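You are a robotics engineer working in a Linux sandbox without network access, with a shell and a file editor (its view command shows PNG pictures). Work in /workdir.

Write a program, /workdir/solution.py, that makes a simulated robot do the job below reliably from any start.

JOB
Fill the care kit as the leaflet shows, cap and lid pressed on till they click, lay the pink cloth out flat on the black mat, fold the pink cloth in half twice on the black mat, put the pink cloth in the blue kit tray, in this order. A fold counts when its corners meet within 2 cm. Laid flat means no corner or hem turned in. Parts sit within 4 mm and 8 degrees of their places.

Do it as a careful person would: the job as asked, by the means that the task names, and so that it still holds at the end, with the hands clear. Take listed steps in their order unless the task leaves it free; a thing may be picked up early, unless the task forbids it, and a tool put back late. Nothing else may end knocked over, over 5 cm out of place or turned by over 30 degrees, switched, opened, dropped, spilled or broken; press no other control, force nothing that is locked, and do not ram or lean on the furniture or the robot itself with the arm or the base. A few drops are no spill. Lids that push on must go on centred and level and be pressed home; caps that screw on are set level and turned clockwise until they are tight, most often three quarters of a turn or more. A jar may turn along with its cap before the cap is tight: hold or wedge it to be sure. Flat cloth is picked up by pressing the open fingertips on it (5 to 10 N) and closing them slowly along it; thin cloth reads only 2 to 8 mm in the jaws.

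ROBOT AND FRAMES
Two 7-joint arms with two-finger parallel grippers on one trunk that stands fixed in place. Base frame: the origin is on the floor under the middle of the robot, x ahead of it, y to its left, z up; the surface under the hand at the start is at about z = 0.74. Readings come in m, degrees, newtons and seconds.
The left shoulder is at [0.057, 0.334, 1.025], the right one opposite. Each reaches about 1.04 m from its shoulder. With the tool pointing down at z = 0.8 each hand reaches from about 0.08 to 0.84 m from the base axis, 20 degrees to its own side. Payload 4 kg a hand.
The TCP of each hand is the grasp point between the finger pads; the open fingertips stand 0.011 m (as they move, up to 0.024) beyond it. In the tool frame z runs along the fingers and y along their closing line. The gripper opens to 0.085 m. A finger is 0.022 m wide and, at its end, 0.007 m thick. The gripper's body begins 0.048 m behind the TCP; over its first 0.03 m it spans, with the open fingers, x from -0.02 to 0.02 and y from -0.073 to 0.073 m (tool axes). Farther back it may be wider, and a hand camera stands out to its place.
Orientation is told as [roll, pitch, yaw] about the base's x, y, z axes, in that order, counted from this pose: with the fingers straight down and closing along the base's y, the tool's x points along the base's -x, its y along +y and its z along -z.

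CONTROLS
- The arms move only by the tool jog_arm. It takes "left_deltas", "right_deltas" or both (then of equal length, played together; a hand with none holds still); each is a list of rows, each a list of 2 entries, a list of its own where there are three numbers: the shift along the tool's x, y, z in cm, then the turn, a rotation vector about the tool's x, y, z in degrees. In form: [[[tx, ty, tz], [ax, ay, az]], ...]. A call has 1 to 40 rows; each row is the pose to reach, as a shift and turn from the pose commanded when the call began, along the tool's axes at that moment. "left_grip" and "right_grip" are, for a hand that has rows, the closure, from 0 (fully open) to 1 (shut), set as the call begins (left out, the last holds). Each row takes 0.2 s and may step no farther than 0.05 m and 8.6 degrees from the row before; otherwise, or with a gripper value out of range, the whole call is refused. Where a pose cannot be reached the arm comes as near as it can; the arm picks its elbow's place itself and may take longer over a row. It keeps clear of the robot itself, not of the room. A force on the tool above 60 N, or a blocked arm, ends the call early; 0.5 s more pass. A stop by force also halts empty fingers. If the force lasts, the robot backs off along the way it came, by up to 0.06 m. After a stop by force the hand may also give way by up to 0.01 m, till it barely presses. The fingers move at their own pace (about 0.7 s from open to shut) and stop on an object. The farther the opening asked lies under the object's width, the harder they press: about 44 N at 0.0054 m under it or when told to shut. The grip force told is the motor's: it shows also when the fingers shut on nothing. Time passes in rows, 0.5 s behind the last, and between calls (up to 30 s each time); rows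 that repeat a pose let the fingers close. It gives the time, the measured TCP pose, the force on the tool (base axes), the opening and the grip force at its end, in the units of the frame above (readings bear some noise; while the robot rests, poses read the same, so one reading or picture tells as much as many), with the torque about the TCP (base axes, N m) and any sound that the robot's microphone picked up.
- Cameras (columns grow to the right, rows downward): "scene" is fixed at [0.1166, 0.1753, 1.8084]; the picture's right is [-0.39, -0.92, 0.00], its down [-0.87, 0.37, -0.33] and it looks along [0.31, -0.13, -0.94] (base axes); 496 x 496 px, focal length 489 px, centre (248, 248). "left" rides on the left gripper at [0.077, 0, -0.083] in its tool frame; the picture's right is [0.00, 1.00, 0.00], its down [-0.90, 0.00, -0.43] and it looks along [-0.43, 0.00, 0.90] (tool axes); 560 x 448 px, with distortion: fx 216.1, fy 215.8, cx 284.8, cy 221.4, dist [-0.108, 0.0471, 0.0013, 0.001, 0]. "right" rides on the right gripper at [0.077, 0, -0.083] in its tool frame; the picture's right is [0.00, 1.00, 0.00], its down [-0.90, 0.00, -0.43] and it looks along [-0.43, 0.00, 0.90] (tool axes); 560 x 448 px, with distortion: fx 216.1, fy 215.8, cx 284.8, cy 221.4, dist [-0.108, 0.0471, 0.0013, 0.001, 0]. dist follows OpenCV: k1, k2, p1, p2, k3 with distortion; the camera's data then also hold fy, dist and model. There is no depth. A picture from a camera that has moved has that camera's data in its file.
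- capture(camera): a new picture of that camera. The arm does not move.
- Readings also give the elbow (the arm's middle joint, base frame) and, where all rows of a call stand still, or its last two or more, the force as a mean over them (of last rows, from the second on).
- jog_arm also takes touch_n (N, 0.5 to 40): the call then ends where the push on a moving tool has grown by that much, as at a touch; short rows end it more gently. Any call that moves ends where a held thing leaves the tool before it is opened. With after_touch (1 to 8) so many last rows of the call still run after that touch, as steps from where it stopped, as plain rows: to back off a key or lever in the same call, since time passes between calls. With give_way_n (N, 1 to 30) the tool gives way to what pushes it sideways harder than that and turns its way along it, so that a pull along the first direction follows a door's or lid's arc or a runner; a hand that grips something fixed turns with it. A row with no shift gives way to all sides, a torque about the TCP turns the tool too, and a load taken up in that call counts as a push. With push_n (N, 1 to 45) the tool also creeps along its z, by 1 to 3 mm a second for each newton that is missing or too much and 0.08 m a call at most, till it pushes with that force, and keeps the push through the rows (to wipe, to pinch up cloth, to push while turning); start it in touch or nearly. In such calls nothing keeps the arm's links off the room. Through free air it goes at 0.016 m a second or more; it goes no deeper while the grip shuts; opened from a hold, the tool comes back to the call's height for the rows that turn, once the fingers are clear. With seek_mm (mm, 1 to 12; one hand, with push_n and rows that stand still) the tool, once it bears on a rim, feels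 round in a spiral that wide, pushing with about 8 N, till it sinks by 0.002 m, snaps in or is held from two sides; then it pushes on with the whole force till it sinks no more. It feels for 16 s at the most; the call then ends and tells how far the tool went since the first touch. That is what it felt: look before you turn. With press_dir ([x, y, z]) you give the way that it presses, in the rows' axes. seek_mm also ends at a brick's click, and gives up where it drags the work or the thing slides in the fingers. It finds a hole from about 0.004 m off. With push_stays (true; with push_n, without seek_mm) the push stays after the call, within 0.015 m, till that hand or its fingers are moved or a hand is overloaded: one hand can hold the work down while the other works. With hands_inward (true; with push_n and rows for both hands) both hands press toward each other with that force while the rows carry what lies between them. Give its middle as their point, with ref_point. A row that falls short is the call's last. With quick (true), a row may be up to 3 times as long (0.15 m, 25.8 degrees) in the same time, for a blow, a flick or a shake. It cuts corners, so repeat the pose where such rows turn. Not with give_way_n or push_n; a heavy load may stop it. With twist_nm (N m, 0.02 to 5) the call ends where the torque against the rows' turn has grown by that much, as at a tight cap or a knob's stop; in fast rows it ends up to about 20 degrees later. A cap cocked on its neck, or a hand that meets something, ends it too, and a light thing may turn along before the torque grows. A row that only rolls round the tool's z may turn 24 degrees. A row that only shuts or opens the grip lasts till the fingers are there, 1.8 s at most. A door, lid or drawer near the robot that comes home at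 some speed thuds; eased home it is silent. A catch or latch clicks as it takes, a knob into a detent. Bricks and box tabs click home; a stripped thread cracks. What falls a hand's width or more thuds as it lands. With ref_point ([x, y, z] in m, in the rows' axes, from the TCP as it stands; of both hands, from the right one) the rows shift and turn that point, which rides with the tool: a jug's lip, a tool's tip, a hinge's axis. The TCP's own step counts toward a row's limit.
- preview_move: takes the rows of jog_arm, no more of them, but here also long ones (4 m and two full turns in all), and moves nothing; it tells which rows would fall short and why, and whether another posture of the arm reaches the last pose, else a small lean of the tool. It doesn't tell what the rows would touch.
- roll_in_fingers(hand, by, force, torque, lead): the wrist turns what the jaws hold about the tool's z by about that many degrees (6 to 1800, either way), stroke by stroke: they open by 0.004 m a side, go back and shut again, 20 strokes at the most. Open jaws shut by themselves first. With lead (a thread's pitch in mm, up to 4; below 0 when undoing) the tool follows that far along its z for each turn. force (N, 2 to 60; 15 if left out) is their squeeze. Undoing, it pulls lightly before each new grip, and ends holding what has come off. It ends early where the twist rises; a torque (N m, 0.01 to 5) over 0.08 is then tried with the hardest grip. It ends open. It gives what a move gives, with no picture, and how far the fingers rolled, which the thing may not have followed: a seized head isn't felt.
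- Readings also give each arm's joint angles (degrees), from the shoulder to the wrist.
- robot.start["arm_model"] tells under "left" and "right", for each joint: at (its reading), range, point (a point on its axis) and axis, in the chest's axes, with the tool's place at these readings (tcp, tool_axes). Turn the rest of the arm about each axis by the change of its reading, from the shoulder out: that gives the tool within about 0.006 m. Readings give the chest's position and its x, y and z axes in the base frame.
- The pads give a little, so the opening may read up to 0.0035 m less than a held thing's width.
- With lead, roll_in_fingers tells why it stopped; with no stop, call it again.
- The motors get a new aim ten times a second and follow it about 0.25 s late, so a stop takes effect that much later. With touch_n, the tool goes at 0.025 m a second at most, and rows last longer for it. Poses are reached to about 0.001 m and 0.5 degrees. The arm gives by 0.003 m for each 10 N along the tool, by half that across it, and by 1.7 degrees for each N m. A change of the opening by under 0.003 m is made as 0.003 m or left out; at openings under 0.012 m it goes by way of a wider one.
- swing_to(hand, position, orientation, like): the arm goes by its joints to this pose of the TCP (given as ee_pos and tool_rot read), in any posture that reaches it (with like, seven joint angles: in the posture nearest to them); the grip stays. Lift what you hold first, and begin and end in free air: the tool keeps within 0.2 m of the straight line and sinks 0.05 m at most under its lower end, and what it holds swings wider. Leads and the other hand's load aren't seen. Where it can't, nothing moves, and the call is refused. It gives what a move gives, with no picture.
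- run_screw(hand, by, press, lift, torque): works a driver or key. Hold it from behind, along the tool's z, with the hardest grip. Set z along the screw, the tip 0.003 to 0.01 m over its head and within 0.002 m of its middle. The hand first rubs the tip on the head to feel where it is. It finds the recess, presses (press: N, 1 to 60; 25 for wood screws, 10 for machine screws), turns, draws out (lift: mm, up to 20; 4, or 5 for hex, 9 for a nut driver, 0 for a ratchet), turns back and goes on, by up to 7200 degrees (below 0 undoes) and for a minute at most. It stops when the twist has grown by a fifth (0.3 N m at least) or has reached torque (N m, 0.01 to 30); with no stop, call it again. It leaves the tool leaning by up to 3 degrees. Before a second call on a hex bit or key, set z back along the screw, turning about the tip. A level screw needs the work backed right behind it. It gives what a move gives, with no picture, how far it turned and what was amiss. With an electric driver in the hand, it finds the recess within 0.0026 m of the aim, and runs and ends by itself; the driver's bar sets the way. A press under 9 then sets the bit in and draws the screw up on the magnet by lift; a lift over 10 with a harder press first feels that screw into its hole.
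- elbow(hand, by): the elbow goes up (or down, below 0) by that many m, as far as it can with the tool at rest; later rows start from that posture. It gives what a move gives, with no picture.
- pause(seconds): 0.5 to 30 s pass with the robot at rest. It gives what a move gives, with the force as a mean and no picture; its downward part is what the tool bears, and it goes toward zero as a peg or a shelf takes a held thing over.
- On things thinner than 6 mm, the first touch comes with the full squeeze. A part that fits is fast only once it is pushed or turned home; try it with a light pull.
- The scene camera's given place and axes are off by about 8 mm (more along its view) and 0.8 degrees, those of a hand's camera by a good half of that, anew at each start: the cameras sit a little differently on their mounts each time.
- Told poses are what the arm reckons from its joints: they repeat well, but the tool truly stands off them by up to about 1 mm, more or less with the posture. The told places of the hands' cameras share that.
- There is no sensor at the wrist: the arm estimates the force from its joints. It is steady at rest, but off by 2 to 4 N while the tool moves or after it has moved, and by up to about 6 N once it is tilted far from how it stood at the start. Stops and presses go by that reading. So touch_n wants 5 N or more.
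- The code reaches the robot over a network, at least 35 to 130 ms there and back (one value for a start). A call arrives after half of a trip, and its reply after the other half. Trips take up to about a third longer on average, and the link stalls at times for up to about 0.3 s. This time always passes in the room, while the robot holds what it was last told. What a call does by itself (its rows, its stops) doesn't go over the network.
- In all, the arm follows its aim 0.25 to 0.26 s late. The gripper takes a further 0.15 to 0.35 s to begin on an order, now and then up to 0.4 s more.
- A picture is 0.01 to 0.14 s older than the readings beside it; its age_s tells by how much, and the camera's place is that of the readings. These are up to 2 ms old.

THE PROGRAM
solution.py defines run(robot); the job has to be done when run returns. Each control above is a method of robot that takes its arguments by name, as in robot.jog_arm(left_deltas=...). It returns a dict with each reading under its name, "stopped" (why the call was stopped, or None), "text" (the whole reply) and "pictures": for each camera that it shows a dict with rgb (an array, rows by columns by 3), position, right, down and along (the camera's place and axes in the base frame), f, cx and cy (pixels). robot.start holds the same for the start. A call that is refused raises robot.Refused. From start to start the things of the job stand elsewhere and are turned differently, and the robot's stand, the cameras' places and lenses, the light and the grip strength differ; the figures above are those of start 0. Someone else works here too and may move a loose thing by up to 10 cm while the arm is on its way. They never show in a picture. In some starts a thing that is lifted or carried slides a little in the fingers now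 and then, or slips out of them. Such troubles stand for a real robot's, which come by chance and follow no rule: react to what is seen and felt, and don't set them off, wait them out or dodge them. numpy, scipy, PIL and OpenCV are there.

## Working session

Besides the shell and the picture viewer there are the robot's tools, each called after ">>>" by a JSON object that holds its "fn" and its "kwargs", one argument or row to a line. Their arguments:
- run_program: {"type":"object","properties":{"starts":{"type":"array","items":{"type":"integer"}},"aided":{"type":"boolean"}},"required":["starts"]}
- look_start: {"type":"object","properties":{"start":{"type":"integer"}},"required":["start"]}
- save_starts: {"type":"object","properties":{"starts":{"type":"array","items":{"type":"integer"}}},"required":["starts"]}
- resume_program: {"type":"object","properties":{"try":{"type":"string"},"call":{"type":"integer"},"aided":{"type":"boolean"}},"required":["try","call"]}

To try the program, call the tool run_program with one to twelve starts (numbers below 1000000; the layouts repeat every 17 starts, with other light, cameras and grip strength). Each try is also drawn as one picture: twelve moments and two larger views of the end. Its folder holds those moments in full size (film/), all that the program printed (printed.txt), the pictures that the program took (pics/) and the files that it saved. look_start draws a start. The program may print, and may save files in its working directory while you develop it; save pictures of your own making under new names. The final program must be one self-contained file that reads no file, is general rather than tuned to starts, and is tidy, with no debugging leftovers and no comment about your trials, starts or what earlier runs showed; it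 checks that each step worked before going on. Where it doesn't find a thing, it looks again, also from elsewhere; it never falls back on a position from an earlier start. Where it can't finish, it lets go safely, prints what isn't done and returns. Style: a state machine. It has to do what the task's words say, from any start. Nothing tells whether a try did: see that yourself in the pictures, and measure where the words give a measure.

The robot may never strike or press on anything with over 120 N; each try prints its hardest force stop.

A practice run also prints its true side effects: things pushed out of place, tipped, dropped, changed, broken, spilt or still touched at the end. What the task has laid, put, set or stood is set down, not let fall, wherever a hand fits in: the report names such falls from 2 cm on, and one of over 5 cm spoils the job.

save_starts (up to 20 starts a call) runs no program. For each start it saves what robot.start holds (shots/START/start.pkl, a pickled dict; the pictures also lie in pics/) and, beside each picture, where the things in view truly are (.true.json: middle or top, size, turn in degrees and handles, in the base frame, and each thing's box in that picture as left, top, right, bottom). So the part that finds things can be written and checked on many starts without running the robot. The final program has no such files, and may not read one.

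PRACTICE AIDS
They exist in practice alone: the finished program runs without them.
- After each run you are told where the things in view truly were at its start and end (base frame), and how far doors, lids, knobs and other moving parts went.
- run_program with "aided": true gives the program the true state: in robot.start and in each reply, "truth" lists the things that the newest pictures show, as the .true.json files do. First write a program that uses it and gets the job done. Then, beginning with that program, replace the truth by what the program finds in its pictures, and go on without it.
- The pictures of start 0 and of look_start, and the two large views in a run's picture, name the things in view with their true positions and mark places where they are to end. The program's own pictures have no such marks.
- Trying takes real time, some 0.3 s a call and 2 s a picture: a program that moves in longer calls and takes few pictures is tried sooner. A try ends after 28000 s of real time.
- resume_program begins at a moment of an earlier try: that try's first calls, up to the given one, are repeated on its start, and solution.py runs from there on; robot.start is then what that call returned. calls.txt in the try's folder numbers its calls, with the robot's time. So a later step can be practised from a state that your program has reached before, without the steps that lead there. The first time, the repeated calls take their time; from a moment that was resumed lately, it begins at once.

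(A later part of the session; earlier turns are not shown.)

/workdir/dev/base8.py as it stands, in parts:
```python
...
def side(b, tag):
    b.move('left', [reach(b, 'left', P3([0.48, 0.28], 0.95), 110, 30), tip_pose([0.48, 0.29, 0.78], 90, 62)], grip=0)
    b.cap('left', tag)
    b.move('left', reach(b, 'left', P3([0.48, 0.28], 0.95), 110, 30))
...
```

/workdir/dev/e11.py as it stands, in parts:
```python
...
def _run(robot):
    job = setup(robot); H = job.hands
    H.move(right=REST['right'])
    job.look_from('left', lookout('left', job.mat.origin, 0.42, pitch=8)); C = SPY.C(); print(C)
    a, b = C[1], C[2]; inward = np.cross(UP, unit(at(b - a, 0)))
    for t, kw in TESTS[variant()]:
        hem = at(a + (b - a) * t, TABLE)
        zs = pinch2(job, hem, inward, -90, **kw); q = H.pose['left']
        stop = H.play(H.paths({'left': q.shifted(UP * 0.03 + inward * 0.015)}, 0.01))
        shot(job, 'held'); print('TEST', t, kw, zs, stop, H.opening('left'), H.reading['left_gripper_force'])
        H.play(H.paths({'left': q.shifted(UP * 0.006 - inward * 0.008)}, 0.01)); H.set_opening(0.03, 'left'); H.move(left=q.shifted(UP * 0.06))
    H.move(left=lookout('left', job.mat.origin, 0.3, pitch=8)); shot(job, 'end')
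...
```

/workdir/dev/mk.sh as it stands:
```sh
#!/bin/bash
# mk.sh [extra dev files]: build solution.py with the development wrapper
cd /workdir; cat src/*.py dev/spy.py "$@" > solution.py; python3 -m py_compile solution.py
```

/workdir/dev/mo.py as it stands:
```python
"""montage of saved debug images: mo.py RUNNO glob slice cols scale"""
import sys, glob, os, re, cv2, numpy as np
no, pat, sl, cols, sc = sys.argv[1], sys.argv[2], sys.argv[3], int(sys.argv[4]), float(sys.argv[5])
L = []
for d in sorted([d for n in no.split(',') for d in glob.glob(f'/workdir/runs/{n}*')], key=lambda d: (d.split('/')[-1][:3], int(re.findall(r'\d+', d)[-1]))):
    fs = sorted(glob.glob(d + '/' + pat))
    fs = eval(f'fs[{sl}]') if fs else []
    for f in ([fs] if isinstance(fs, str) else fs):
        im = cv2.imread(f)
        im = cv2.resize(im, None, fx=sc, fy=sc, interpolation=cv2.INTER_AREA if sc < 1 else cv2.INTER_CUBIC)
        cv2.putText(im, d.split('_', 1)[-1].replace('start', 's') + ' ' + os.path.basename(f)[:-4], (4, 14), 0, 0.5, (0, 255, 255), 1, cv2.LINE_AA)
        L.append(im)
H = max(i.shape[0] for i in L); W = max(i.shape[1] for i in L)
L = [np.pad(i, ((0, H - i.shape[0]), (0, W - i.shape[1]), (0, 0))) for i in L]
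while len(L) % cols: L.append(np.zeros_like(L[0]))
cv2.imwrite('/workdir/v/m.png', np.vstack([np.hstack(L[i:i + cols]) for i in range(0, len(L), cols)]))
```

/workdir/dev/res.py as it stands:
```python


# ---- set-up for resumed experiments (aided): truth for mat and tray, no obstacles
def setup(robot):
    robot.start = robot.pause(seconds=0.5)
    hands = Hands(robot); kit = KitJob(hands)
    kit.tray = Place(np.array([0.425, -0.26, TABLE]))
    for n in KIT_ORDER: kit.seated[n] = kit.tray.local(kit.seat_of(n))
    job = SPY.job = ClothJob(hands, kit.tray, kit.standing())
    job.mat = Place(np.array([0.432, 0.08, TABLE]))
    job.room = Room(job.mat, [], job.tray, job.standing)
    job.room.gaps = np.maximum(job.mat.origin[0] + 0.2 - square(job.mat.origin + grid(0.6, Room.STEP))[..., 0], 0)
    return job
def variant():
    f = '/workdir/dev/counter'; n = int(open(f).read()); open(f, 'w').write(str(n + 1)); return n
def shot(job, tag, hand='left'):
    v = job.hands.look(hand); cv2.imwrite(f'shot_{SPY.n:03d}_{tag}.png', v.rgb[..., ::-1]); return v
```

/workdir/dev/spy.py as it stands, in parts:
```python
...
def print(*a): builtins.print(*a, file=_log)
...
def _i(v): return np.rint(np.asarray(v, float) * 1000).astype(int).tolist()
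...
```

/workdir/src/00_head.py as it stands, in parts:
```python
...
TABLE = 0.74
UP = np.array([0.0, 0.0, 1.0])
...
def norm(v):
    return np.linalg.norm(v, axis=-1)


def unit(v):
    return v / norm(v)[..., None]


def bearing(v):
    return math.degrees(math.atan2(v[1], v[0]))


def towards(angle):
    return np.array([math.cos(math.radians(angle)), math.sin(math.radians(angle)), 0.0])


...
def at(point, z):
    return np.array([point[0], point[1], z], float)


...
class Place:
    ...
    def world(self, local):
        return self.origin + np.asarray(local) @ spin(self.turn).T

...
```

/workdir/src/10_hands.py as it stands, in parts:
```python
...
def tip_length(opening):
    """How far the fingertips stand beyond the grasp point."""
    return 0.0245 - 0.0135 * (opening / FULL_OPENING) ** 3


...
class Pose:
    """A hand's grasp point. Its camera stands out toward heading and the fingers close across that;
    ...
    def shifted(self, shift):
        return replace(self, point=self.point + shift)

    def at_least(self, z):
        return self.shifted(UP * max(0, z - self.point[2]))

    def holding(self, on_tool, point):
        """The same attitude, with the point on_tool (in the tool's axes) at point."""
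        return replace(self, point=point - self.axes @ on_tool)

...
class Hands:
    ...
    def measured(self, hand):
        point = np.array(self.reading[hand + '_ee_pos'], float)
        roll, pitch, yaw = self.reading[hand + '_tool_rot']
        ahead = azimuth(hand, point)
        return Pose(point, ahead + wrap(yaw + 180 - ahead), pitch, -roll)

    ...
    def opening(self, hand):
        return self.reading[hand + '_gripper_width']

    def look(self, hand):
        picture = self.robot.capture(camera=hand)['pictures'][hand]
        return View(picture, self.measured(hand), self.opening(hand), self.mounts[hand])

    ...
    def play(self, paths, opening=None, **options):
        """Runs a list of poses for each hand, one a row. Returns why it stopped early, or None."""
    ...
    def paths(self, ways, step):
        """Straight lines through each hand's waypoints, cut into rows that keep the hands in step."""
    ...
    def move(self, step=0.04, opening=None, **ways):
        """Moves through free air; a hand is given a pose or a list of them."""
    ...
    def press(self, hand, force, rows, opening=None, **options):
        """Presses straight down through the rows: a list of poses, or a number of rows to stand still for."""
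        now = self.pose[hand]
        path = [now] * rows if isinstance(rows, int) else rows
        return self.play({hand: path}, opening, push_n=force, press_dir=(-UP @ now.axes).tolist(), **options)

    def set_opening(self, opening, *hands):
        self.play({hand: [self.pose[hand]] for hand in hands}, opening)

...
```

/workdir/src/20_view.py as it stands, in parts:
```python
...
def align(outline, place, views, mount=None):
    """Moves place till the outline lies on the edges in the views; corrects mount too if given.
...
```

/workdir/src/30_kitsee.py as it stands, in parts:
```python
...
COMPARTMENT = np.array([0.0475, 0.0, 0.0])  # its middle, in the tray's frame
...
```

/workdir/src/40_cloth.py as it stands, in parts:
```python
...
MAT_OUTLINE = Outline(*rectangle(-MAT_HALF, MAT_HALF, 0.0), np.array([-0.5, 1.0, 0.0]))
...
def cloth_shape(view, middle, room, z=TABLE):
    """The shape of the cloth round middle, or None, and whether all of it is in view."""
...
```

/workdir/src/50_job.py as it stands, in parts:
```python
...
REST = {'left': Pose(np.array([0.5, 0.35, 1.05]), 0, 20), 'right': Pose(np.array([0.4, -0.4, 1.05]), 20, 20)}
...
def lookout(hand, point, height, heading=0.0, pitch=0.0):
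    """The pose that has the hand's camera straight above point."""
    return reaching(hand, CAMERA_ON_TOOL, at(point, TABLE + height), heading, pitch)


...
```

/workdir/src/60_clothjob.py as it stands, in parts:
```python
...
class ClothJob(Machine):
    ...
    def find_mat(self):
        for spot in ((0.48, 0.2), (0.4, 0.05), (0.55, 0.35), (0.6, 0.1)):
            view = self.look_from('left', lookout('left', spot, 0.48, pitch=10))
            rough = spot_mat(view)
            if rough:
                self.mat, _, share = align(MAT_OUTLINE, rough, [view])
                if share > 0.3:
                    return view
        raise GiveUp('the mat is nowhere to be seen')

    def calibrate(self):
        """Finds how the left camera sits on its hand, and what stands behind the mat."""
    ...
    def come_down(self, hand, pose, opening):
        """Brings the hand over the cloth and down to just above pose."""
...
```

```bash
cd /workdir; grep -E "TEST|^\[" runs/034_start16/log.txt; sed -i 's/v.rgb\[..., ::-1\])/v.rgb[..., ::-1].astype(np.uint8))/' dev/res.py; python3 dev/mo.py 034 'shot*' ':' 3 0.9
```

```text
[[ 0.559 -0.058  0.745]
TEST 0.1 {} [np.float64(-0.7), np.float64(-0.9), np.float64(-0.6), np.float64(-0.2), np.float64(-0.3)] None 0.0021 31.8
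TEST 0.9 {'drop': 0.004} [np.float64(0.6), np.float64(0.6), np.float64(0.9), np.float64(1.1), np.float64(1.2)] None 0.0 22.4
TEST 0.5 {'shift': 0.5} [np.float64(-1.4), np.float64(-1.0), np.float64(-0.5), np.float64(-0.5), np.float64(-0.2)] None 0.0053 21.5
TEST 0.3 {'drop': 0.004, 'shift': 0.5, 'force': 10} [np.float64(-1.6), np.float64(-0.8), np.float64(-0.4), np.float64(-0.4), np.float64(0.1)] None 0.0046 32.0
TEST 0.7 {'w': 0.05, 'drop': 0.003, 'shift': 0.5} [np.float64(-0.2), np.float64(0.0), np.float64(0.8), np.float64(0.9), np.float64(1.3), np.float64(1.4), np.float64(1.7)] None 0.0021 32.0
```

View /workdir/v/m.png

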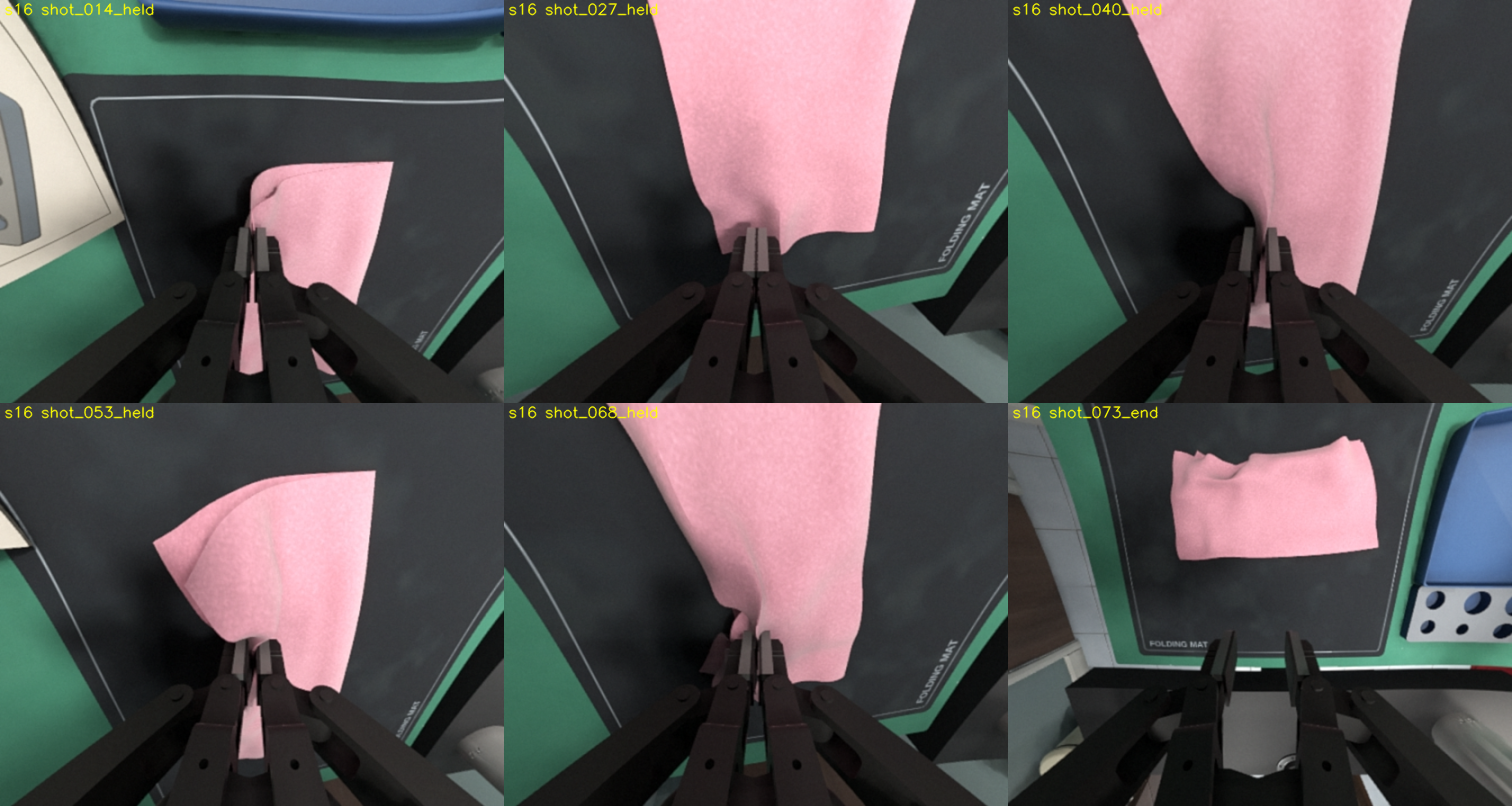

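```bash
cd /workdir; cat > dev/e12.py <<'E'

def pinch2(job, hem, inward, heading, w=0.04, e=-0.004, drop=0.0025, force=7, dw=0.006, shift=0.0, hand='left', pitch=0, z=0.0):
    H = job.hands; spot = hem + inward * (e + w / 2); sign = np.sign(inward @ towards(heading + 90))
    def pose(o): return Pose(spot, heading, pitch, sign * min(12, math.degrees(math.atan2(drop, o + 0.007)))).holding([0, 0, tip_length(o)], spot + inward * (w - o) * shift + UP * (drop / 2 + 0.011 * abs(math.sin(math.radians(pitch)))))
    job.come_down(hand, pose(w).shifted(UP * (0.002 + z)), w)
    H.press(hand, force, 4); zs = [round(float((H.measured(hand).point - pose(w).point)[2]) * 1000, 1)]
    for o in np.arange(w - dw, 0.011, -dw):
        q = pose(o); H.press(hand, force, [replace(q, point=at(q.point, H.pose[hand].point[2]))], o); zs.append(round(float((H.measured(hand).point - q.point)[2]) * 1000, 1))
    H.press(hand, force, 5, 0.0)
    print('PINCH', zs, H.opening(hand), H.reading[hand + '_gripper_force'])
def over(job, tag, spot=None):
    spot = job.mat.origin if spot is None else spot
    job.hands.move(left=[job.hands.pose['left'].at_least(0.85), lookout('left', spot, 0.26, pitch=8)], opening=0.085); shot(job, tag); C = SPY.C()
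    print('RESULT', tag, _i(C - C[2]), round(max(norm(a - b) for a in C for b in C) * 1000))
    return C
def fold2(job, short=0.034, wipe=0.02, top=0.10, **kw):
    H = job.hands; C = SPY.C()
    along = unit(at(C[2] - C[1], 0)); near = np.cross(UP, along)
    hem = at(C[1], TABLE) + near * 0.072; goal = at(C[2], TABLE) + near * 0.072 - along * short
    pinch2(job, hem, along, bearing(along) - 90, **kw); q = replace(H.pose['left'], roll=0); start = at(H.pose['left'].tip, TABLE)
    way = [q.holding([0, 0, tip_length(0)], start + (goal - start) * t + UP * z) for t, z in ((.12, top / 2), (.4, top), (.7, top * .9), (.95, .04), (1, .012))]
    H.move(left=way[:2], step=0.02); shot(job, 'mid')
    H.move(left=way[2:], step=0.02); shot(job, 'down')
    H.play({'left': [way[-1]] * 2}, 0.03); shot(job, 'open')
    H.move(left=[way[-1].shifted(along * wipe - UP * 0.003), way[-1].shifted(along * wipe + UP * 0.05)], step=0.01)
    return over(job, 'fold2')
def to_tray(job, C, **kw):
    H = job.hands; v = job.hands.look('left'); shape, _ = cloth_shape(v, job.mat.origin, job.room, TABLE + 0.004)
    O = shape.outline; mid = shape.middle; side = O[np.abs(O[:, 0] - mid[0]) < 0.01]; spine = at(side[side[:, 1].argmin()], TABLE)
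    H.move(left=REST['left'])
    pinch2(job, spine, towards(90), 0, hand='right', pitch=12, z=0.004, **kw); q = replace(H.pose['right'], roll=0)
    start = at(H.pose['right'].tip, TABLE); goal = job.tray.world(COMPARTMENT + [0, -0.05, 0])
    way = [q.holding([0, 0, tip_length(0)], p) for p in (start + [0, -0.02, 0.03], at(job.tray.world(COMPARTMENT + [0, 0.14, 0]), TABLE + 0.05), goal + [0, 0.03, 0.045], goal + UP * 0.02)]
    H.move(right=way[:2], step=0.015); shot(job, 'drag', 'right'); print('RESULT drag', _i(SPY.C() - SPY.C()[2]))
    H.move(right=way[2:], step=0.015); shot(job, 'in', 'right')
    H.play({'right': [way[-1]] * 2}, 0.03); H.move(right=[way[-1].shifted(UP * 0.12), lookout('right', job.tray.world(COMPARTMENT), 0.26, pitch=8)]); shot(job, 'tray', 'right'); C = SPY.C()
    print('RESULT tray', _i(C - C[2]), round(max(norm(a - b) for a in C for b in C) * 1000), _i(C[2] - job.tray.world(COMPARTMENT)))

def _run(robot):
    job = setup(robot); H = job.hands
    H.move(right=REST['right']); over(job, 'fold1')
    f, t = TESTS[variant()]
    C = fold2(job, **f)
    to_tray(job, C, **t)
TESTS = [(dict(), dict(w=0.045, e=-0.006, drop=0.005, shift=0.5))]
E
echo 0 > dev/counter; dev/mk.sh dev/res.py dev/e12.py
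```

```text
(no output)
```

>>> {"fn": "resume_program", "kwargs": {
  "try": "015_start16",
  "call": 102,
  "aided": true
}}

```text
start 16: the program crashed; ended at 252 s after 13 calls; force stops 0; side effects: none; picture: runs/035_start16/film.png
truly, at the start (base frame, m): blue mist bottle middle [0.272, -0.573, 0.784], turned 11.0 degrees; red dust blower middle [0.515, -0.448, 0.784], turned 177.0 degrees; silver polish tin middle [0.275, -0.458, 0.755], turned -63.0 degrees; brown dropper bottle middle [0.399, -0.407, 0.774], turned 155.0 degrees; green swab tube middle [0.582, -0.399, 0.773], turned -68.0 degrees; yellow port brush middle [0.44, -0.506, 0.77], turned -65.0 degrees; orange pump cap middle [0.391, -0.458, 0.754], turned -70.0 degrees; purple tin lid middle [0.362, -0.528, 0.745], turned 7.0 degrees; pink cloth middle [0.716, 0.1, 0.761], its own corners [[0.788, 0.025, 0.748], [0.738, 0.111, 0.743], [0.696, 0.21, 0.741], [0.672, 0.021, 0.742]], 29% lying open; black mat top [0.432, 0.08, 0.74], turned -90.0 degrees; kit case top [0.472, -0.26, 0.744], turned -90.0 degrees; blue kit tray middle [0.425, -0.26, 0.752], turned -90.0 degrees; pocketed middle frame middle [0.447, -0.675, 0.756], turned -90.0 degrees; care kit leaflet middle [0.731, -0.249, 0.873], turned -84.0 degrees; wide parts rest middle [0.447, -0.725, 0.746], turned -90.0 degrees
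truly, at the end (base frame, m): blue mist bottle middle [0.272, -0.573, 0.784], turned 11.0 degrees; red dust blower middle [0.515, -0.448, 0.784], turned 177.0 degrees; silver polish tin middle [0.275, -0.458, 0.755], turned -63.0 degrees; brown dropper bottle middle [0.399, -0.407, 0.774], turned 155.0 degrees; green swab tube middle [0.582, -0.399, 0.773], turned -68.0 degrees; yellow port brush middle [0.44, -0.506, 0.77], turned -65.0 degrees; orange pump cap middle [0.391, -0.458, 0.754], turned -70.0 degrees; purple tin lid middle [0.362, -0.528, 0.745], turned 7.0 degrees; pink cloth middle [0.479, 0.075, 0.742], its own corners [[0.557, -0.054, 0.745], [0.556, -0.069, 0.746], [0.531, 0.219, 0.747], [0.536, 0.215, 0.759]], 51% lying open; black mat top [0.432, 0.08, 0.74], turned -90.0 degrees; kit case top [0.472, -0.26, 0.744], turned -90.0 degrees; blue kit tray middle [0.425, -0.26, 0.752], turned -90.0 degrees; care kit leaflet middle [0.731, -0.249, 0.873], turned -84.0 degrees; pocketed middle frame middle [0.447, -0.675, 0.756], turned -90.0 degrees; wide parts rest middle [0.447, -0.725, 0.746], turned -90.0 degrees
Traceback (most recent call last):
  File "solution.py", line 1352, in run
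    try: _run(SPY)
         ~~~~^^^^^
  File "solution.py", line 1414, in _run
    C = fold2(job, **f)
  File "solution.py", line 1393, in fold2
    H.move(left=way[:2], step=0.02); shot(job, 'mid')
    ~~~~~~^^^^^^^^^^^^^^^^^^^^^^^^^
  File "solution.py", line 243, in move
    raise Interrupted(stopped)
<run_path>.Interrupted: stopped in row 3 (left hand): the held thing left the tool; the commanded pose is now the measured one
```

```bash
cd /workdir; grep -E "PINCH|RESULT" runs/035_start16/log.txt; python3 dev/mo.py 035 'shot*' ':' 4 0.75
```

```text
RESULT fold1 [[28, -277, -2], [29, -291, -2], [0, 0, 0], [5, -5, 12]] 292
PINCH [-1.3, -0.9, -0.7, -0.3, -0.1] 0.0077 4.3
```

View /workdir/v/m.png

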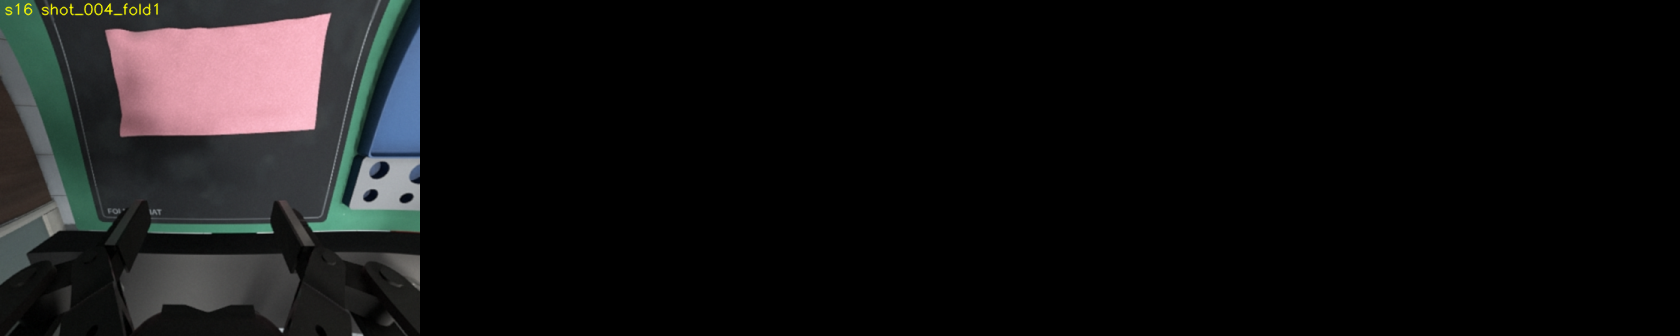

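```bash
cd /workdir; tail -32 runs/035_start16/log.txt | cut -c1-230; grep -B1 -A1 -E "w=[0-9.]+/[3-9]\.[0-9] " runs/034_start16/log.txt | cut -c1-200 | head -30
```

```text
  #1 t=229.3 {'seconds': 0.5} 
  #2 t=231.1 {} r [399.7, -400.6, 1050.2] [0.2, 19.9, -159.8] F=[0.4, 0.5, 0.8] w=70.3/0.1 
      cloth [[127, -138, 5], [128, -152, 5], [99, 139, 7], [104, 134, 19]] 0.51
  #3 t=232.9 {'left_grip': 0.0} l [366.5, 80.4, 907.1] [0.0, 7.9, 179.8] F=[0.5, 0.1, 1.4] w=85.1/0.1 
      cloth [[127, -138, 5], [128, -152, 5], [99, 139, 7], [104, 134, 19]] 0.51
  #4 capture left
RESULT fold1 [[28, -277, -2], [29, -291, -2], [0, 0, 0], [5, -5, 12]] 292
  #5 t=235.8 {'left_grip': 0.53} l [485.3, -64.2, 777.7] [-3.2, -0.2, -174.6] F=[0.0, 0.8, 0.4] w=40.9/0.1 
      cloth [[127, -138, 5], [128, -152, 5], [99, 139, 7], [104, 134, 19]] 0.51
  #6 t=237.1 {} l [485.8, -64.5, 767.5] [-3.2, -0.2, -174.6] F=[0.0, 0.6, 0.8] w=40.9/0.0 
      cloth [[127, -138, 5], [128, -152, 5], [99, 139, 7], [104, 135, 19]] 0.51
  #7 t=238.5 {'push_n': 7} l [485.9, -65.7, 763.0] [-2.8, -0.1, -174.6] F=[-1.5, 1.3, 7.4] w=41.3/0.6 
      cloth [[127, -139, 5], [128, -152, 5], [99, 139, 7], [104, 135, 19]] 0.51
  #8 t=239.8 {'left_grip': 0.6, 'push_n': 7} l [486.2, -66.9, 763.9] [-3.1, 0.0, -174.2] F=[-0.9, -1.2, 7.2] w=34.7/1.1 
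      cloth [[127, -139, 5], [128, -152, 5], [99, 139, 7], [104, 135, 19]] 0.51
  #9 t=241.1 {'left_grip': 0.67, 'push_n': 7} l [487.3, -66.7, 764.5] [-3.7, 0.1, -174.4] F=[-1.5, -3.4, 7.0] w=28.3/2.1 
      cloth [[127, -139, 5], [128, -152, 5], [99, 139, 7], [104, 135, 19]] 0.51
  #10 t=242.4 {'left_grip': 0.74, 'push_n': 7} l [487.7, -65.9, 765.1] [-4.8, 0.0, -174.3] F=[-0.4, -3.5, 7.0] w=21.3/2.0 
      cloth [[127, -138, 5], [127, -152, 5], [99, 139, 7], [104, 135, 19]] 0.51
  #11 t=243.9 {'left_grip': 0.81, 'push_n': 7} l [488.2, -65.2, 765.4] [-6.5, -0.1, -174.4] F=[-1.6, -1.4, 8.2] w=16.1/0.8 
      cloth [[127, -137, 4], [126, -151, 5], [99, 139, 7], [104, 135, 19]] 0.51
  #12 t=250.3 {'left_grip': 1.0, 'push_n': 7} l [488.5, -64.3, 764.8] [-6.6, -0.2, -174.5] F=[-2.4, -1.5, 8.0] w=7.7/4.3 
      cloth [[127, -135, 4], [125, -151, 5], [99, 139, 7], [104, 135, 19]] 0.51
PINCH [-1.3, -0.9, -0.7, -0.3, -0.1] 0.0077 4.3
  #13 t=251.4 {} l [485.0, -35.4, 803.4] [-1.4, 0.0, -174.1] F=[-0.4, -0.2, 1.4] w=0.0/25.8 stopped in row 3 (left hand): the held thing left the tool; the commanded pose is now the measured one
      cloth [[125, -134, 5], [124, -149, 5], [99, 139, 7], [104, 135, 19]] 0.51
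STORY 
      cloth [[128, -139, 9], [127, -152, 10], [93, 129, 1], [91, 134, 7]] 0.49
  #35 t=280.2 {'left_grip': 0.67, 'push_n': 7} l [526.0, 70.6, 764.7] [3.9, -0.1, 89.7] F=[4.7, 2.1, 8.0] w=29.0/3.2 
      cloth [[128, -139, 8], [127, -152, 9], [94, 129, 1], [92, 134, 7]] 0.49
--
      cloth [[129, -134, 5], [128, -133, 4], [112, 125, 3], [108, 132, 8]] 0.48
  #49 t=300.1 {'left_grip': 0.74, 'push_n': 10} l [531.7, 12.8, 765.6] [7.4, 0.2, 90.3] F=[7.5, 0.5, 10.6] w=19.9/4.1 
      cloth [[128, -132, 5], [127, -133, 4], [112, 125, 3], [108, 132, 8]] 0.47
--
      cloth [[125, -130, 9], [126, -133, 8], [112, 125, 3], [108, 132, 8]] 0.46
  #51 t=307.8 {'left_grip': 1.0, 'push_n': 10} l [525.3, 12.4, 765.0] [10.8, -0.2, 89.7] F=[3.4, 2.2, 10.2] w=6.6/3.4 
      cloth [[124, -126, 18], [126, -133, 10], [112, 125, 3], [108, 132, 8]] 0.46
--
      cloth [[129, -129, 2], [128, -131, 1], [93, 113, 11], [90, 120, 17]] 0.44
  #66 t=332.8 {'left_grip': 1.0, 'push_n': 7} l [502.6, 127.8, 766.5] [8.7, -0.1, 89.9] F=[-0.2, -0.6, 6.8] w=3.2/4.1 
      cloth [[131, -127, 3], [129, -130, 2], [94, 110, 12], [95, 117, 18]] 0.42
```

```bash
cd /workdir; grep -h -B2 -A2 "'left_grip': 1.0, 'push_n'" runs/034_start16/log.txt runs/033_start4/log.txt | grep "#" | sed -e 's/\[[^]]*\] \[[^]]*\] F/F/' | cut -c1-170; tail -5 runs/035_start16/calls.txt | cut -c1-400
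```

```text
  #11 t=244.6 {'left_grip': 0.81, 'push_n': 7} l F=[2.8, 0.9, 6.9] w=13.3/1.5 
  #12 t=248.0 {'left_grip': 1.0, 'push_n': 7} l F=[-0.2, 1.1, 4.8] w=2.1/32.3 
  #13 t=249.4 {} l F=[0.4, 0.6, 0.6] w=2.1/31.8 
  #24 t=264.4 {'left_grip': 0.81, 'push_n': 7} l F=[2.2, -0.1, 6.8] w=16.4/1.1 
  #25 t=266.4 {'left_grip': 1.0, 'push_n': 7} l F=[-1.4, 0.3, 7.8] w=0.0/22.7 
  #26 t=268.6 {} l F=[-0.1, -0.4, 0.6] w=0.0/22.4 
  #37 t=282.8 {'left_grip': 0.81, 'push_n': 7} l F=[4.1, 2.1, 7.5] w=14.7/2.4 
  #38 t=285.2 {'left_grip': 1.0, 'push_n': 7} l F=[0.4, 2.1, 6.9] w=5.3/21.4 
  #39 t=286.7 {} l F=[0.3, -0.1, 0.5] w=5.3/21.5 
  #50 t=301.4 {'left_grip': 0.81, 'push_n': 10} l F=[6.1, 1.4, 9.4] w=14.7/2.5 
  #51 t=307.8 {'left_grip': 1.0, 'push_n': 10} l F=[3.4, 2.2, 10.2] w=6.6/3.4 
  #52 t=309.2 {} l F=[-0.5, 1.0, 0.2] w=4.6/32.0 
  #65 t=326.4 {'left_grip': 0.84, 'push_n': 7} l F=[1.4, 0.2, 6.6] w=12.3/1.7 
  #66 t=332.8 {'left_grip': 1.0, 'push_n': 7} l F=[-0.2, -0.6, 6.8] w=3.2/4.1 
  #67 t=334.7 {} l F=[-0.1, 0.7, 1.3] w=2.1/32.0 
  #44 t=92.3 {'left_grip': 0.87, 'push_n': 7} l F=[-2.0, -0.1, 8.6] w=11.2/3.1 
  #45 t=98.8 {'left_grip': 1.0, 'push_n': 7} l F=[-0.9, -0.3, 6.6] w=0.3/2.4 
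  #46 t=99.8 {} l F=[-0.7, -0.2, 0.0] w=0.0/0.0 stopped in row 2 (left hand): the held thing left the tool; the commanded pose is now the measured one
  #80 t=162.1 {'left_grip': 0.87, 'push_n': 7} l F=[2.0, -1.2, 6.4] w=10.5/1.8 
  #81 t=168.6 {'left_grip': 1.0, 'push_n': 7} l F=[1.6, -0.3, 6.3] w=1.4/1.6 
  #82 t=169.6 {} l F=[-0.6, -0.6, 0.0] w=0.7/0.3 
111 241.1 s jog_arm
112 242.4 s jog_arm
113 243.9 s jog_arm
114 250.3 s jog_arm
115 251.4 s jog_arm
```

```bash
cd /workdir; python3 - <<'E'
s=open('dev/e12.py').read()
s=s.replace("    H.press(hand, force, 5, 0.0)\n","    H.press(hand, 3, 2); H.press(hand, 3, 3, 0.0)\n")
s=s.replace("""    hem = at(C[1], TABLE) + near * 0.072; goal = at(C[2], TABLE) + near * 0.072 - along * short
""","""    O = job.shape.outline; side = O[np.abs((O - job.shape.middle) @ near) < 0.008]; hem = at(side[side[:, 1].argmin()], TABLE); goal = at(side[side[:, 1].argmax()], TABLE) - along * short
""")
s=s.replace("shot(job, tag); C = SPY.C()\n    print('RESULT', tag","job.shape = cloth_shape(shot(job, tag), spot, job.room, TABLE + 0.003)[0]; C = SPY.C()\n    print('RESULT', tag")
s=s.replace("v = job.hands.look('left'); shape, _ = cloth_shape(v, job.mat.origin, job.room, TABLE + 0.004)","shape = job.shape")
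s=s.replace("lookout('left', spot, 0.26, pitch=8)], opening","lookout('left', spot + [0.03, 0, 0], 0.28, pitch=8)], opening")
s=s.replace("    H.move(right=REST['right']); over","    H.move(right=REST['right']); room = job.room; job.calibrate(); job.room = room; print('MOUNT', H.mounts['left'].round(5).tolist(), job.mat.origin); over")
open('dev/e12.py','w').write(s)
s=open('src/60_clothjob.py').read()
s=s.replace("""                self.mat, _, share = align(MAT_OUTLINE, rough, [view])
                if share > 0.3:
                    return view
""","""                self.mat = rough
                return view
""")
open('src/60_clothjob.py','w').write(s)
E
echo 0 > dev/counter; dev/mk.sh dev/res.py dev/e12.py
```

```text
(no output)
```

>>> {"fn": "resume_program", "kwargs": {
  "try": "015_start16",
  "call": 102,
  "aided": true
}}

```text
start 16: the program ran to its end; ended at 318 s after 52 calls; force stops 0; side effects: none; picture: runs/036_start16/film.png
truly, at the start (base frame, m): blue mist bottle middle [0.272, -0.573, 0.784], turned 11.0 degrees; red dust blower middle [0.515, -0.448, 0.784], turned 177.0 degrees; silver polish tin middle [0.275, -0.458, 0.755], turned -63.0 degrees; brown dropper bottle middle [0.399, -0.407, 0.774], turned 155.0 degrees; green swab tube middle [0.582, -0.399, 0.773], turned -68.0 degrees; yellow port brush middle [0.44, -0.506, 0.77], turned -65.0 degrees; orange pump cap middle [0.391, -0.458, 0.754], turned -70.0 degrees; purple tin lid middle [0.362, -0.528, 0.745], turned 7.0 degrees; pink cloth middle [0.716, 0.1, 0.761], its own corners [[0.788, 0.025, 0.748], [0.738, 0.111, 0.743], [0.696, 0.21, 0.741], [0.672, 0.021, 0.742]], 29% lying open; black mat top [0.432, 0.08, 0.74], turned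 -90.0 degrees; kit case top [0.472, -0.26, 0.744], turned -90.0 degrees; blue kit tray middle [0.425, -0.26, 0.752], turned -90.0 degrees; pocketed middle frame middle [0.447, -0.675, 0.756], turned -90.0 degrees; care kit leaflet middle [0.731, -0.249, 0.873], turned -84.0 degrees; wide parts rest middle [0.447, -0.725, 0.746], turned -90.0 degrees
truly, at the end (base frame, m): blue mist bottle middle [0.272, -0.573, 0.784], turned 11.0 degrees; red dust blower middle [0.515, -0.448, 0.784], turned 177.0 degrees; silver polish tin middle [0.275, -0.458, 0.755], turned -63.0 degrees; brown dropper bottle middle [0.399, -0.407, 0.774], turned 155.0 degrees; green swab tube middle [0.582, -0.399, 0.773], turned -68.0 degrees; yellow port brush middle [0.44, -0.506, 0.77], turned -65.0 degrees; orange pump cap middle [0.391, -0.458, 0.754], turned -70.0 degrees; purple tin lid middle [0.362, -0.528, 0.745], turned 7.0 degrees; pink cloth middle [0.477, -0.236, 0.752], its own corners [[0.534, -0.172, 0.76], [0.559, -0.28, 0.747], [0.53, -0.141, 0.769], [0.531, -0.144, 0.78]], 32% lying open; black mat top [0.432, 0.08, 0.74], turned -90.0 degrees; kit case top [0.472, -0.26, 0.744], turned -90.0 degrees; blue kit tray middle [0.425, -0.26, 0.752], turned -90.0 degrees; care kit leaflet middle [0.731, -0.249, 0.873], turned -84.0 degrees; pocketed middle frame middle [0.447, -0.675, 0.756], turned -90.0 degrees
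{'calibrate': 1}
```

```bash
cd /workdir; grep -E "PINCH|RESULT|MOUNT|align" runs/036_start16/log.txt; python3 dev/mo.py 036 'shot*' ':' 4 0.75
```

```text
    align ([431.2, 80.0], 0.08, [0.2, 2.0, -4.7, 2.1, -1.5, 7.2], 0.95)
MOUNT [0.00025, 0.00195, -0.0047, 0.00213, -0.0015, 0.0072] [0.4312403  0.07999212 0.74      ]
RESULT fold1 [[28, -277, -2], [29, -291, -2], [0, 0, 0], [5, -5, 12]] 292
PINCH [-0.9, -0.7, -0.5, -0.3, -0.3] 0.0007 31.7
RESULT fold2 [[13, -39, -2], [38, -199, -6], [0, 0, 0], [5, -3, 12]] 203
PINCH [-0.9, -1.1, -0.4, -0.3, -0.3, -0.4] 0.0035 4.3
RESULT drag [[8, -38, -1], [15, -147, -4], [0, 0, 0], [2, -1, 11]]
RESULT tray [[4, -31, -9], [29, -139, -22], [0, 0, 0], [1, -3, 11]] 144 [58, 119, 29]
```

View /workdir/v/m.png

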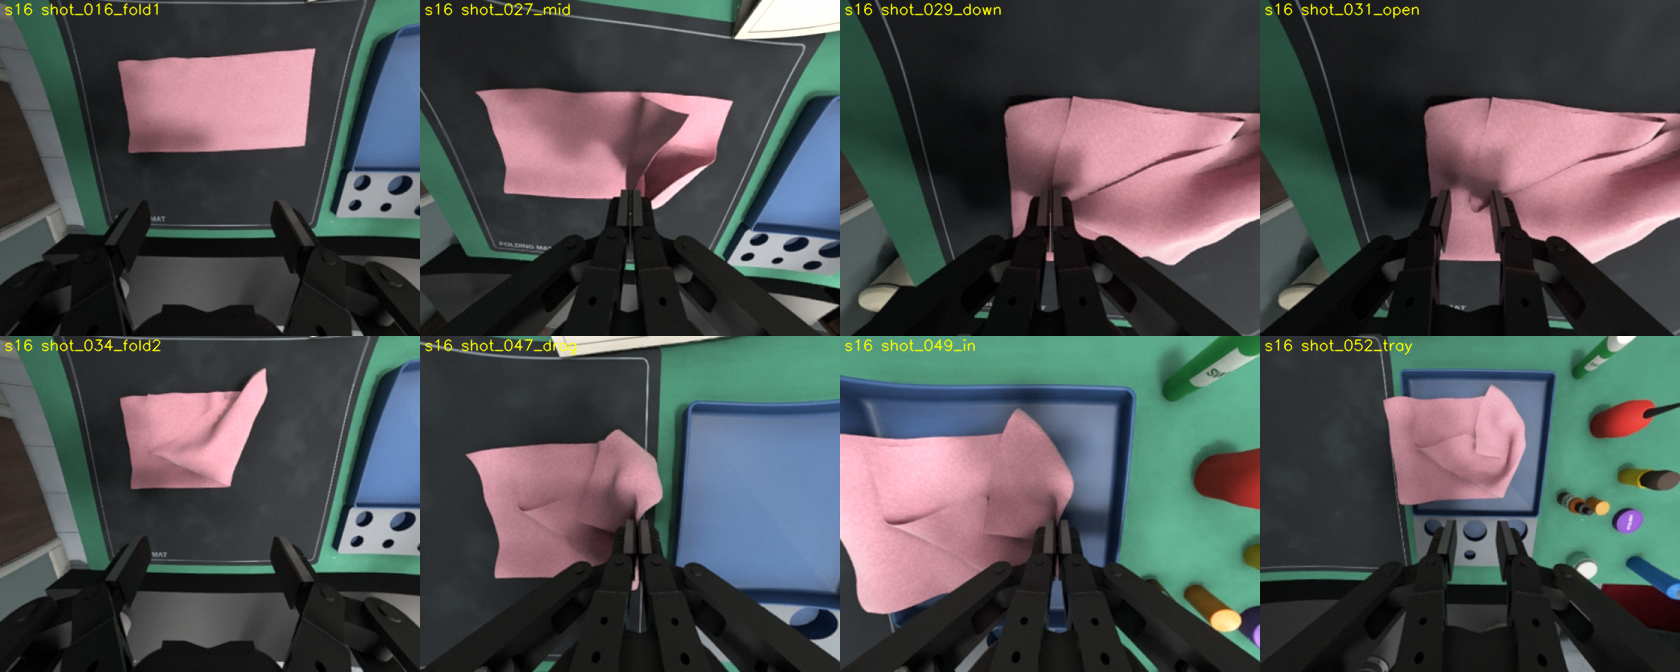

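```bash
cd /workdir; python3 - <<'E'
s=open('dev/e12.py').read()
s=s[:s.index('def fold2')]
s=s.replace("    H.press(hand, force, 4);","    H.press(hand, force, 4); film and shot(job, 'z');").replace("z=0.0):","z=0.0, film=False):")
s=s.replace("* 1000, 1))\n    H.press(hand, 3, 2)","* 1000, 1)); film and shot(job, 'z')\n    H.press(hand, 3, 2)")
s=s.replace("    print('PINCH'","    film and shot(job, 'z'); print('PINCH'")
open('dev/p2.py','w').write(s)
E
cat > dev/e13.py <<'E'
def _run(robot):
    job = setup(robot); H = job.hands; H.mounts['left'] = np.array([0.00025, 0.00195, -0.0047, 0.00213, -0.0015, 0.0072])
    H.move(right=REST['right']); C = over(job, 'fold1')
    along = unit(at(C[2] - C[1], 0)); near = np.cross(UP, along); O = job.shape.outline
    for end, off, kw in TESTS[variant()]:
        side = O[np.abs((O - job.shape.middle) @ near - off) < 0.008]; hem = at(side[(side[:, 1] * end).argmin()], TABLE)
        pinch2(job, hem, along * end, bearing(along) - 90, film=True, **kw); q = H.pose['left']
        stop = H.play(H.paths({'left': q.shifted(UP * 0.035 + along * end * 0.02)}, 0.01)); shot(job, 'z'); print('TEST', end, kw, stop, H.opening('left'))
        H.set_opening(0.03, 'left'); H.move(left=q.shifted(UP * 0.06))
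TESTS = [[(1, 0, dict(w=0.046, shift=0.5)), (-1, 0, dict(w=0.046, shift=0.5, drop=0.0015, e=-0.003))]]
E
echo 0 > dev/counter; dev/mk.sh dev/res.py dev/p2.py dev/e13.py
cat > dev/zs.py <<'E'
import sys, glob, cv2, numpy as np
L=[cv2.resize(cv2.imread(f)[170:300, 205:365], None, fx=1.3, fy=1.3, interpolation=cv2.INTER_CUBIC) for f in sorted(glob.glob(f'/workdir/runs/{sys.argv[1]}*/shot*_z.png'))]
cols=int(sys.argv[2])
while len(L)%cols: L.append(np.zeros_like(L[0]))
cv2.imwrite('/workdir/v/m.png', np.vstack([np.hstack(L[i:i+cols]) for i in range(0,len(L),cols)]))
E
```

```text
(no output)
```

>>> {"fn": "resume_program", "kwargs": {
  "try": "015_start16",
  "call": 102,
  "aided": true
}}

```text
start 16: the program ran to its end; ended at 277 s after 46 calls; force stops 0; side effects: none; picture: runs/037_start16/film.png
truly, at the start (base frame, m): blue mist bottle middle [0.272, -0.573, 0.784], turned 11.0 degrees; red dust blower middle [0.515, -0.448, 0.784], turned 177.0 degrees; silver polish tin middle [0.275, -0.458, 0.755], turned -63.0 degrees; brown dropper bottle middle [0.399, -0.407, 0.774], turned 155.0 degrees; green swab tube middle [0.582, -0.399, 0.773], turned -68.0 degrees; yellow port brush middle [0.44, -0.506, 0.77], turned -65.0 degrees; orange pump cap middle [0.391, -0.458, 0.754], turned -70.0 degrees; purple tin lid middle [0.362, -0.528, 0.745], turned 7.0 degrees; pink cloth middle [0.716, 0.1, 0.761], its own corners [[0.788, 0.025, 0.748], [0.738, 0.111, 0.743], [0.696, 0.21, 0.741], [0.672, 0.021, 0.742]], 29% lying open; black mat top [0.432, 0.08, 0.74], turned -90.0 degrees; kit case top [0.472, -0.26, 0.744], turned -90.0 degrees; blue kit tray middle [0.425, -0.26, 0.752], turned -90.0 degrees; pocketed middle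 frame middle [0.447, -0.675, 0.756], turned -90.0 degrees; care kit leaflet middle [0.731, -0.249, 0.873], turned -84.0 degrees; wide parts rest middle [0.447, -0.725, 0.746], turned -90.0 degrees
truly, at the end (base frame, m): blue mist bottle middle [0.272, -0.573, 0.784], turned 11.0 degrees; red dust blower middle [0.515, -0.448, 0.784], turned 177.0 degrees; silver polish tin middle [0.275, -0.458, 0.755], turned -63.0 degrees; brown dropper bottle middle [0.399, -0.407, 0.774], turned 155.0 degrees; green swab tube middle [0.582, -0.399, 0.773], turned -68.0 degrees; yellow port brush middle [0.44, -0.506, 0.77], turned -65.0 degrees; orange pump cap middle [0.391, -0.458, 0.754], turned -70.0 degrees; purple tin lid middle [0.362, -0.528, 0.745], turned 7.0 degrees; pink cloth middle [0.479, 0.078, 0.744], its own corners [[0.551, -0.049, 0.744], [0.554, -0.055, 0.744], [0.531, 0.222, 0.742], [0.53, 0.213, 0.761]], 47% lying open; black mat top [0.432, 0.08, 0.74], turned -90.0 degrees; kit case top [0.472, -0.26, 0.744], turned -90.0 degrees; blue kit tray middle [0.425, -0.26, 0.752], turned -90.0 degrees; pocketed middle frame middle [0.447, -0.675, 0.756], turned -90.0 degrees; care kit leaflet middle [0.731, -0.249, 0.873], turned -84.0 degrees; wide parts rest middle [0.447, -0.725, 0.746], turned -90.0 degrees
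{}
```

```bash
cd /workdir; grep -E "PINCH|TEST" runs/037_start16/log.txt; python3 dev/zs.py 037 8
```

```text
PINCH [-1.1, -0.9, -0.7, -0.8, -0.5, -0.3] 0.0018 31.7
TEST 1 {'w': 0.046, 'shift': 0.5} None 0.0018
PINCH [-0.6, -0.6, -0.5, -0.3, -0.5, -0.2] 0.0035 31.8
TEST -1 {'w': 0.046, 'shift': 0.5, 'drop': 0.0015, 'e': -0.003} None 0.0035
```

View /workdir/v/m.png

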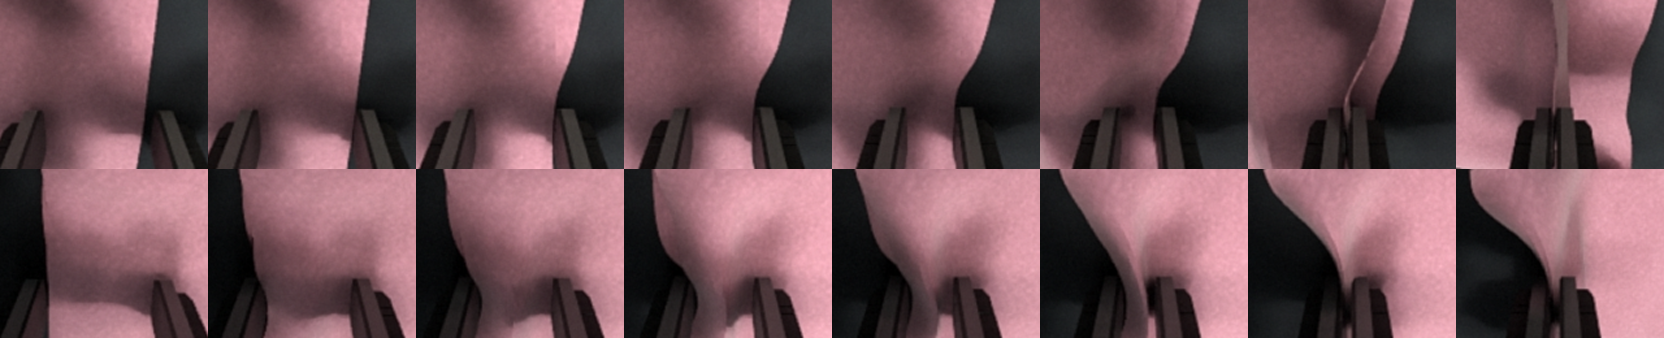

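```bash
cd /workdir; python3 - <<'E'
s=open('dev/e12.py').read()
s=s[s.index('def fold2'):s.index('def _run')]
s=s.replace("H.move(left=way[:2], step=0.02); shot(job, 'mid')","H.move(left=way[:2], step=0.02); shot(job, 'mid'); print('PINCH held', H.opening('left'))")
open('dev/f2.py','w').write(s)
s=open('dev/p2.py').read()
s=s.replace("H.press(hand, 3, 2); H.press(hand, 3, 3, 0.0)","H.press(hand, 5, 3, 0.0); H.press(hand, 2, 2)")
s=s.replace("min(12, math","min(most, math").replace("film=False","film=False, most=4")
open('dev/p2.py','w').write(s)
E
cat > dev/e14.py <<'E'
def _run(robot):
    job = setup(robot); H = job.hands; H.mounts['left'] = np.array([0.00025, 0.00195, -0.0047, 0.00213, -0.0015, 0.0072])
    H.move(right=REST['right']); C = over(job, 'fold1')
    f, t = TESTS[variant()]
    C = fold2(job, **f)
    if t and norm(C[1] - C[2]) < 0.07: to_tray(job, C, **t)
TESTS = [(dict(w=0.065, shift=0.5, dw=0.007, drop=0.003, short=0.055, wipe=0.035, top=0.085, film=True), None)]
E
echo 0 > dev/counter; dev/mk.sh dev/res.py dev/p2.py dev/f2.py dev/e14.py
cat > dev/zs.py <<'E'
import sys, glob, cv2, numpy as np
fs=sorted(glob.glob(f'/workdir/runs/{sys.argv[1]}*/shot*.png'))
Z=[cv2.imread(f)[170:310, 200:368] for f in fs if f.endswith('_z.png')]
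L=[cv2.resize(cv2.imread(f)[:400], None, fx=.75, fy=.75, interpolation=cv2.INTER_AREA) for f in fs if not f.endswith('_z.png')]
def sheet(L, cols):
    while len(L)%cols: L.append(np.zeros_like(L[0]))
    return [np.hstack(L[i:i+cols]) for i in range(0,len(L),cols)]
cv2.imwrite('/workdir/v/m.png', np.vstack(sheet(Z,10)+sheet(L,4)))
E
```

```text
(no output)
```

>>> {"fn": "resume_program", "kwargs": {
  "try": "015_start16",
  "call": 102,
  "aided": true
}}

```text
start 16: the program ran to its end; ended at 266 s after 34 calls; force stops 0; side effects: none; picture: runs/038_start16/film.png
truly, at the start (base frame, m): blue mist bottle middle [0.272, -0.573, 0.784], turned 11.0 degrees; red dust blower middle [0.515, -0.448, 0.784], turned 177.0 degrees; silver polish tin middle [0.275, -0.458, 0.755], turned -63.0 degrees; brown dropper bottle middle [0.399, -0.407, 0.774], turned 155.0 degrees; green swab tube middle [0.582, -0.399, 0.773], turned -68.0 degrees; yellow port brush middle [0.44, -0.506, 0.77], turned -65.0 degrees; orange pump cap middle [0.391, -0.458, 0.754], turned -70.0 degrees; purple tin lid middle [0.362, -0.528, 0.745], turned 7.0 degrees; pink cloth middle [0.716, 0.1, 0.761], its own corners [[0.788, 0.025, 0.748], [0.738, 0.111, 0.743], [0.696, 0.21, 0.741], [0.672, 0.021, 0.742]], 29% lying open; black mat top [0.432, 0.08, 0.74], turned -90.0 degrees; kit case top [0.472, -0.26, 0.744], turned -90.0 degrees; blue kit tray middle [0.425, -0.26, 0.752], turned -90.0 degrees; pocketed middle frame middle [0.447, -0.675, 0.756], turned -90.0 degrees; care kit leaflet middle [0.731, -0.249, 0.873], turned -84.0 degrees; wide parts rest middle [0.447, -0.725, 0.746], turned -90.0 degrees
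truly, at the end (base frame, m): blue mist bottle middle [0.272, -0.573, 0.784], turned 11.0 degrees; red dust blower middle [0.515, -0.448, 0.784], turned 177.0 degrees; silver polish tin middle [0.275, -0.458, 0.755], turned -63.0 degrees; brown dropper bottle middle [0.399, -0.407, 0.774], turned 155.0 degrees; green swab tube middle [0.582, -0.399, 0.773], turned -68.0 degrees; yellow port brush middle [0.44, -0.506, 0.77], turned -65.0 degrees; orange pump cap middle [0.391, -0.458, 0.754], turned -70.0 degrees; purple tin lid middle [0.362, -0.528, 0.745], turned 7.0 degrees; pink cloth middle [0.477, 0.151, 0.746], its own corners [[0.55, 0.17, 0.764], [0.546, 0.151, 0.756], [0.531, 0.219, 0.746], [0.534, 0.216, 0.758]], 24% lying open; black mat top [0.432, 0.08, 0.74], turned -90.0 degrees; kit case top [0.472, -0.26, 0.744], turned -90.0 degrees; blue kit tray middle [0.425, -0.26, 0.752], turned -90.0 degrees; pocketed middle frame middle [0.447, -0.675, 0.756], turned -90.0 degrees; care kit leaflet middle [0.731, -0.249, 0.873], turned -84.0 degrees; wide parts rest middle [0.447, -0.725, 0.746], turned -90.0 degrees
{}
```

```bash
cd /workdir; grep -E "PINCH|TEST|RESULT" runs/038_start16/log.txt; python3 dev/zs.py 038
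```

```text
RESULT fold1 [[28, -277, -2], [29, -291, -2], [0, 0, 0], [5, -5, 12]] 292
PINCH [-1.3, -1.4, -1.3, -1.0, -0.8, -0.7, -0.9, -0.9] 0.0032 31.5
PINCH held 0.0032
RESULT fold2 [[19, -49, 18], [15, -68, 10], [0, 0, 0], [3, -3, 12]] 70
```

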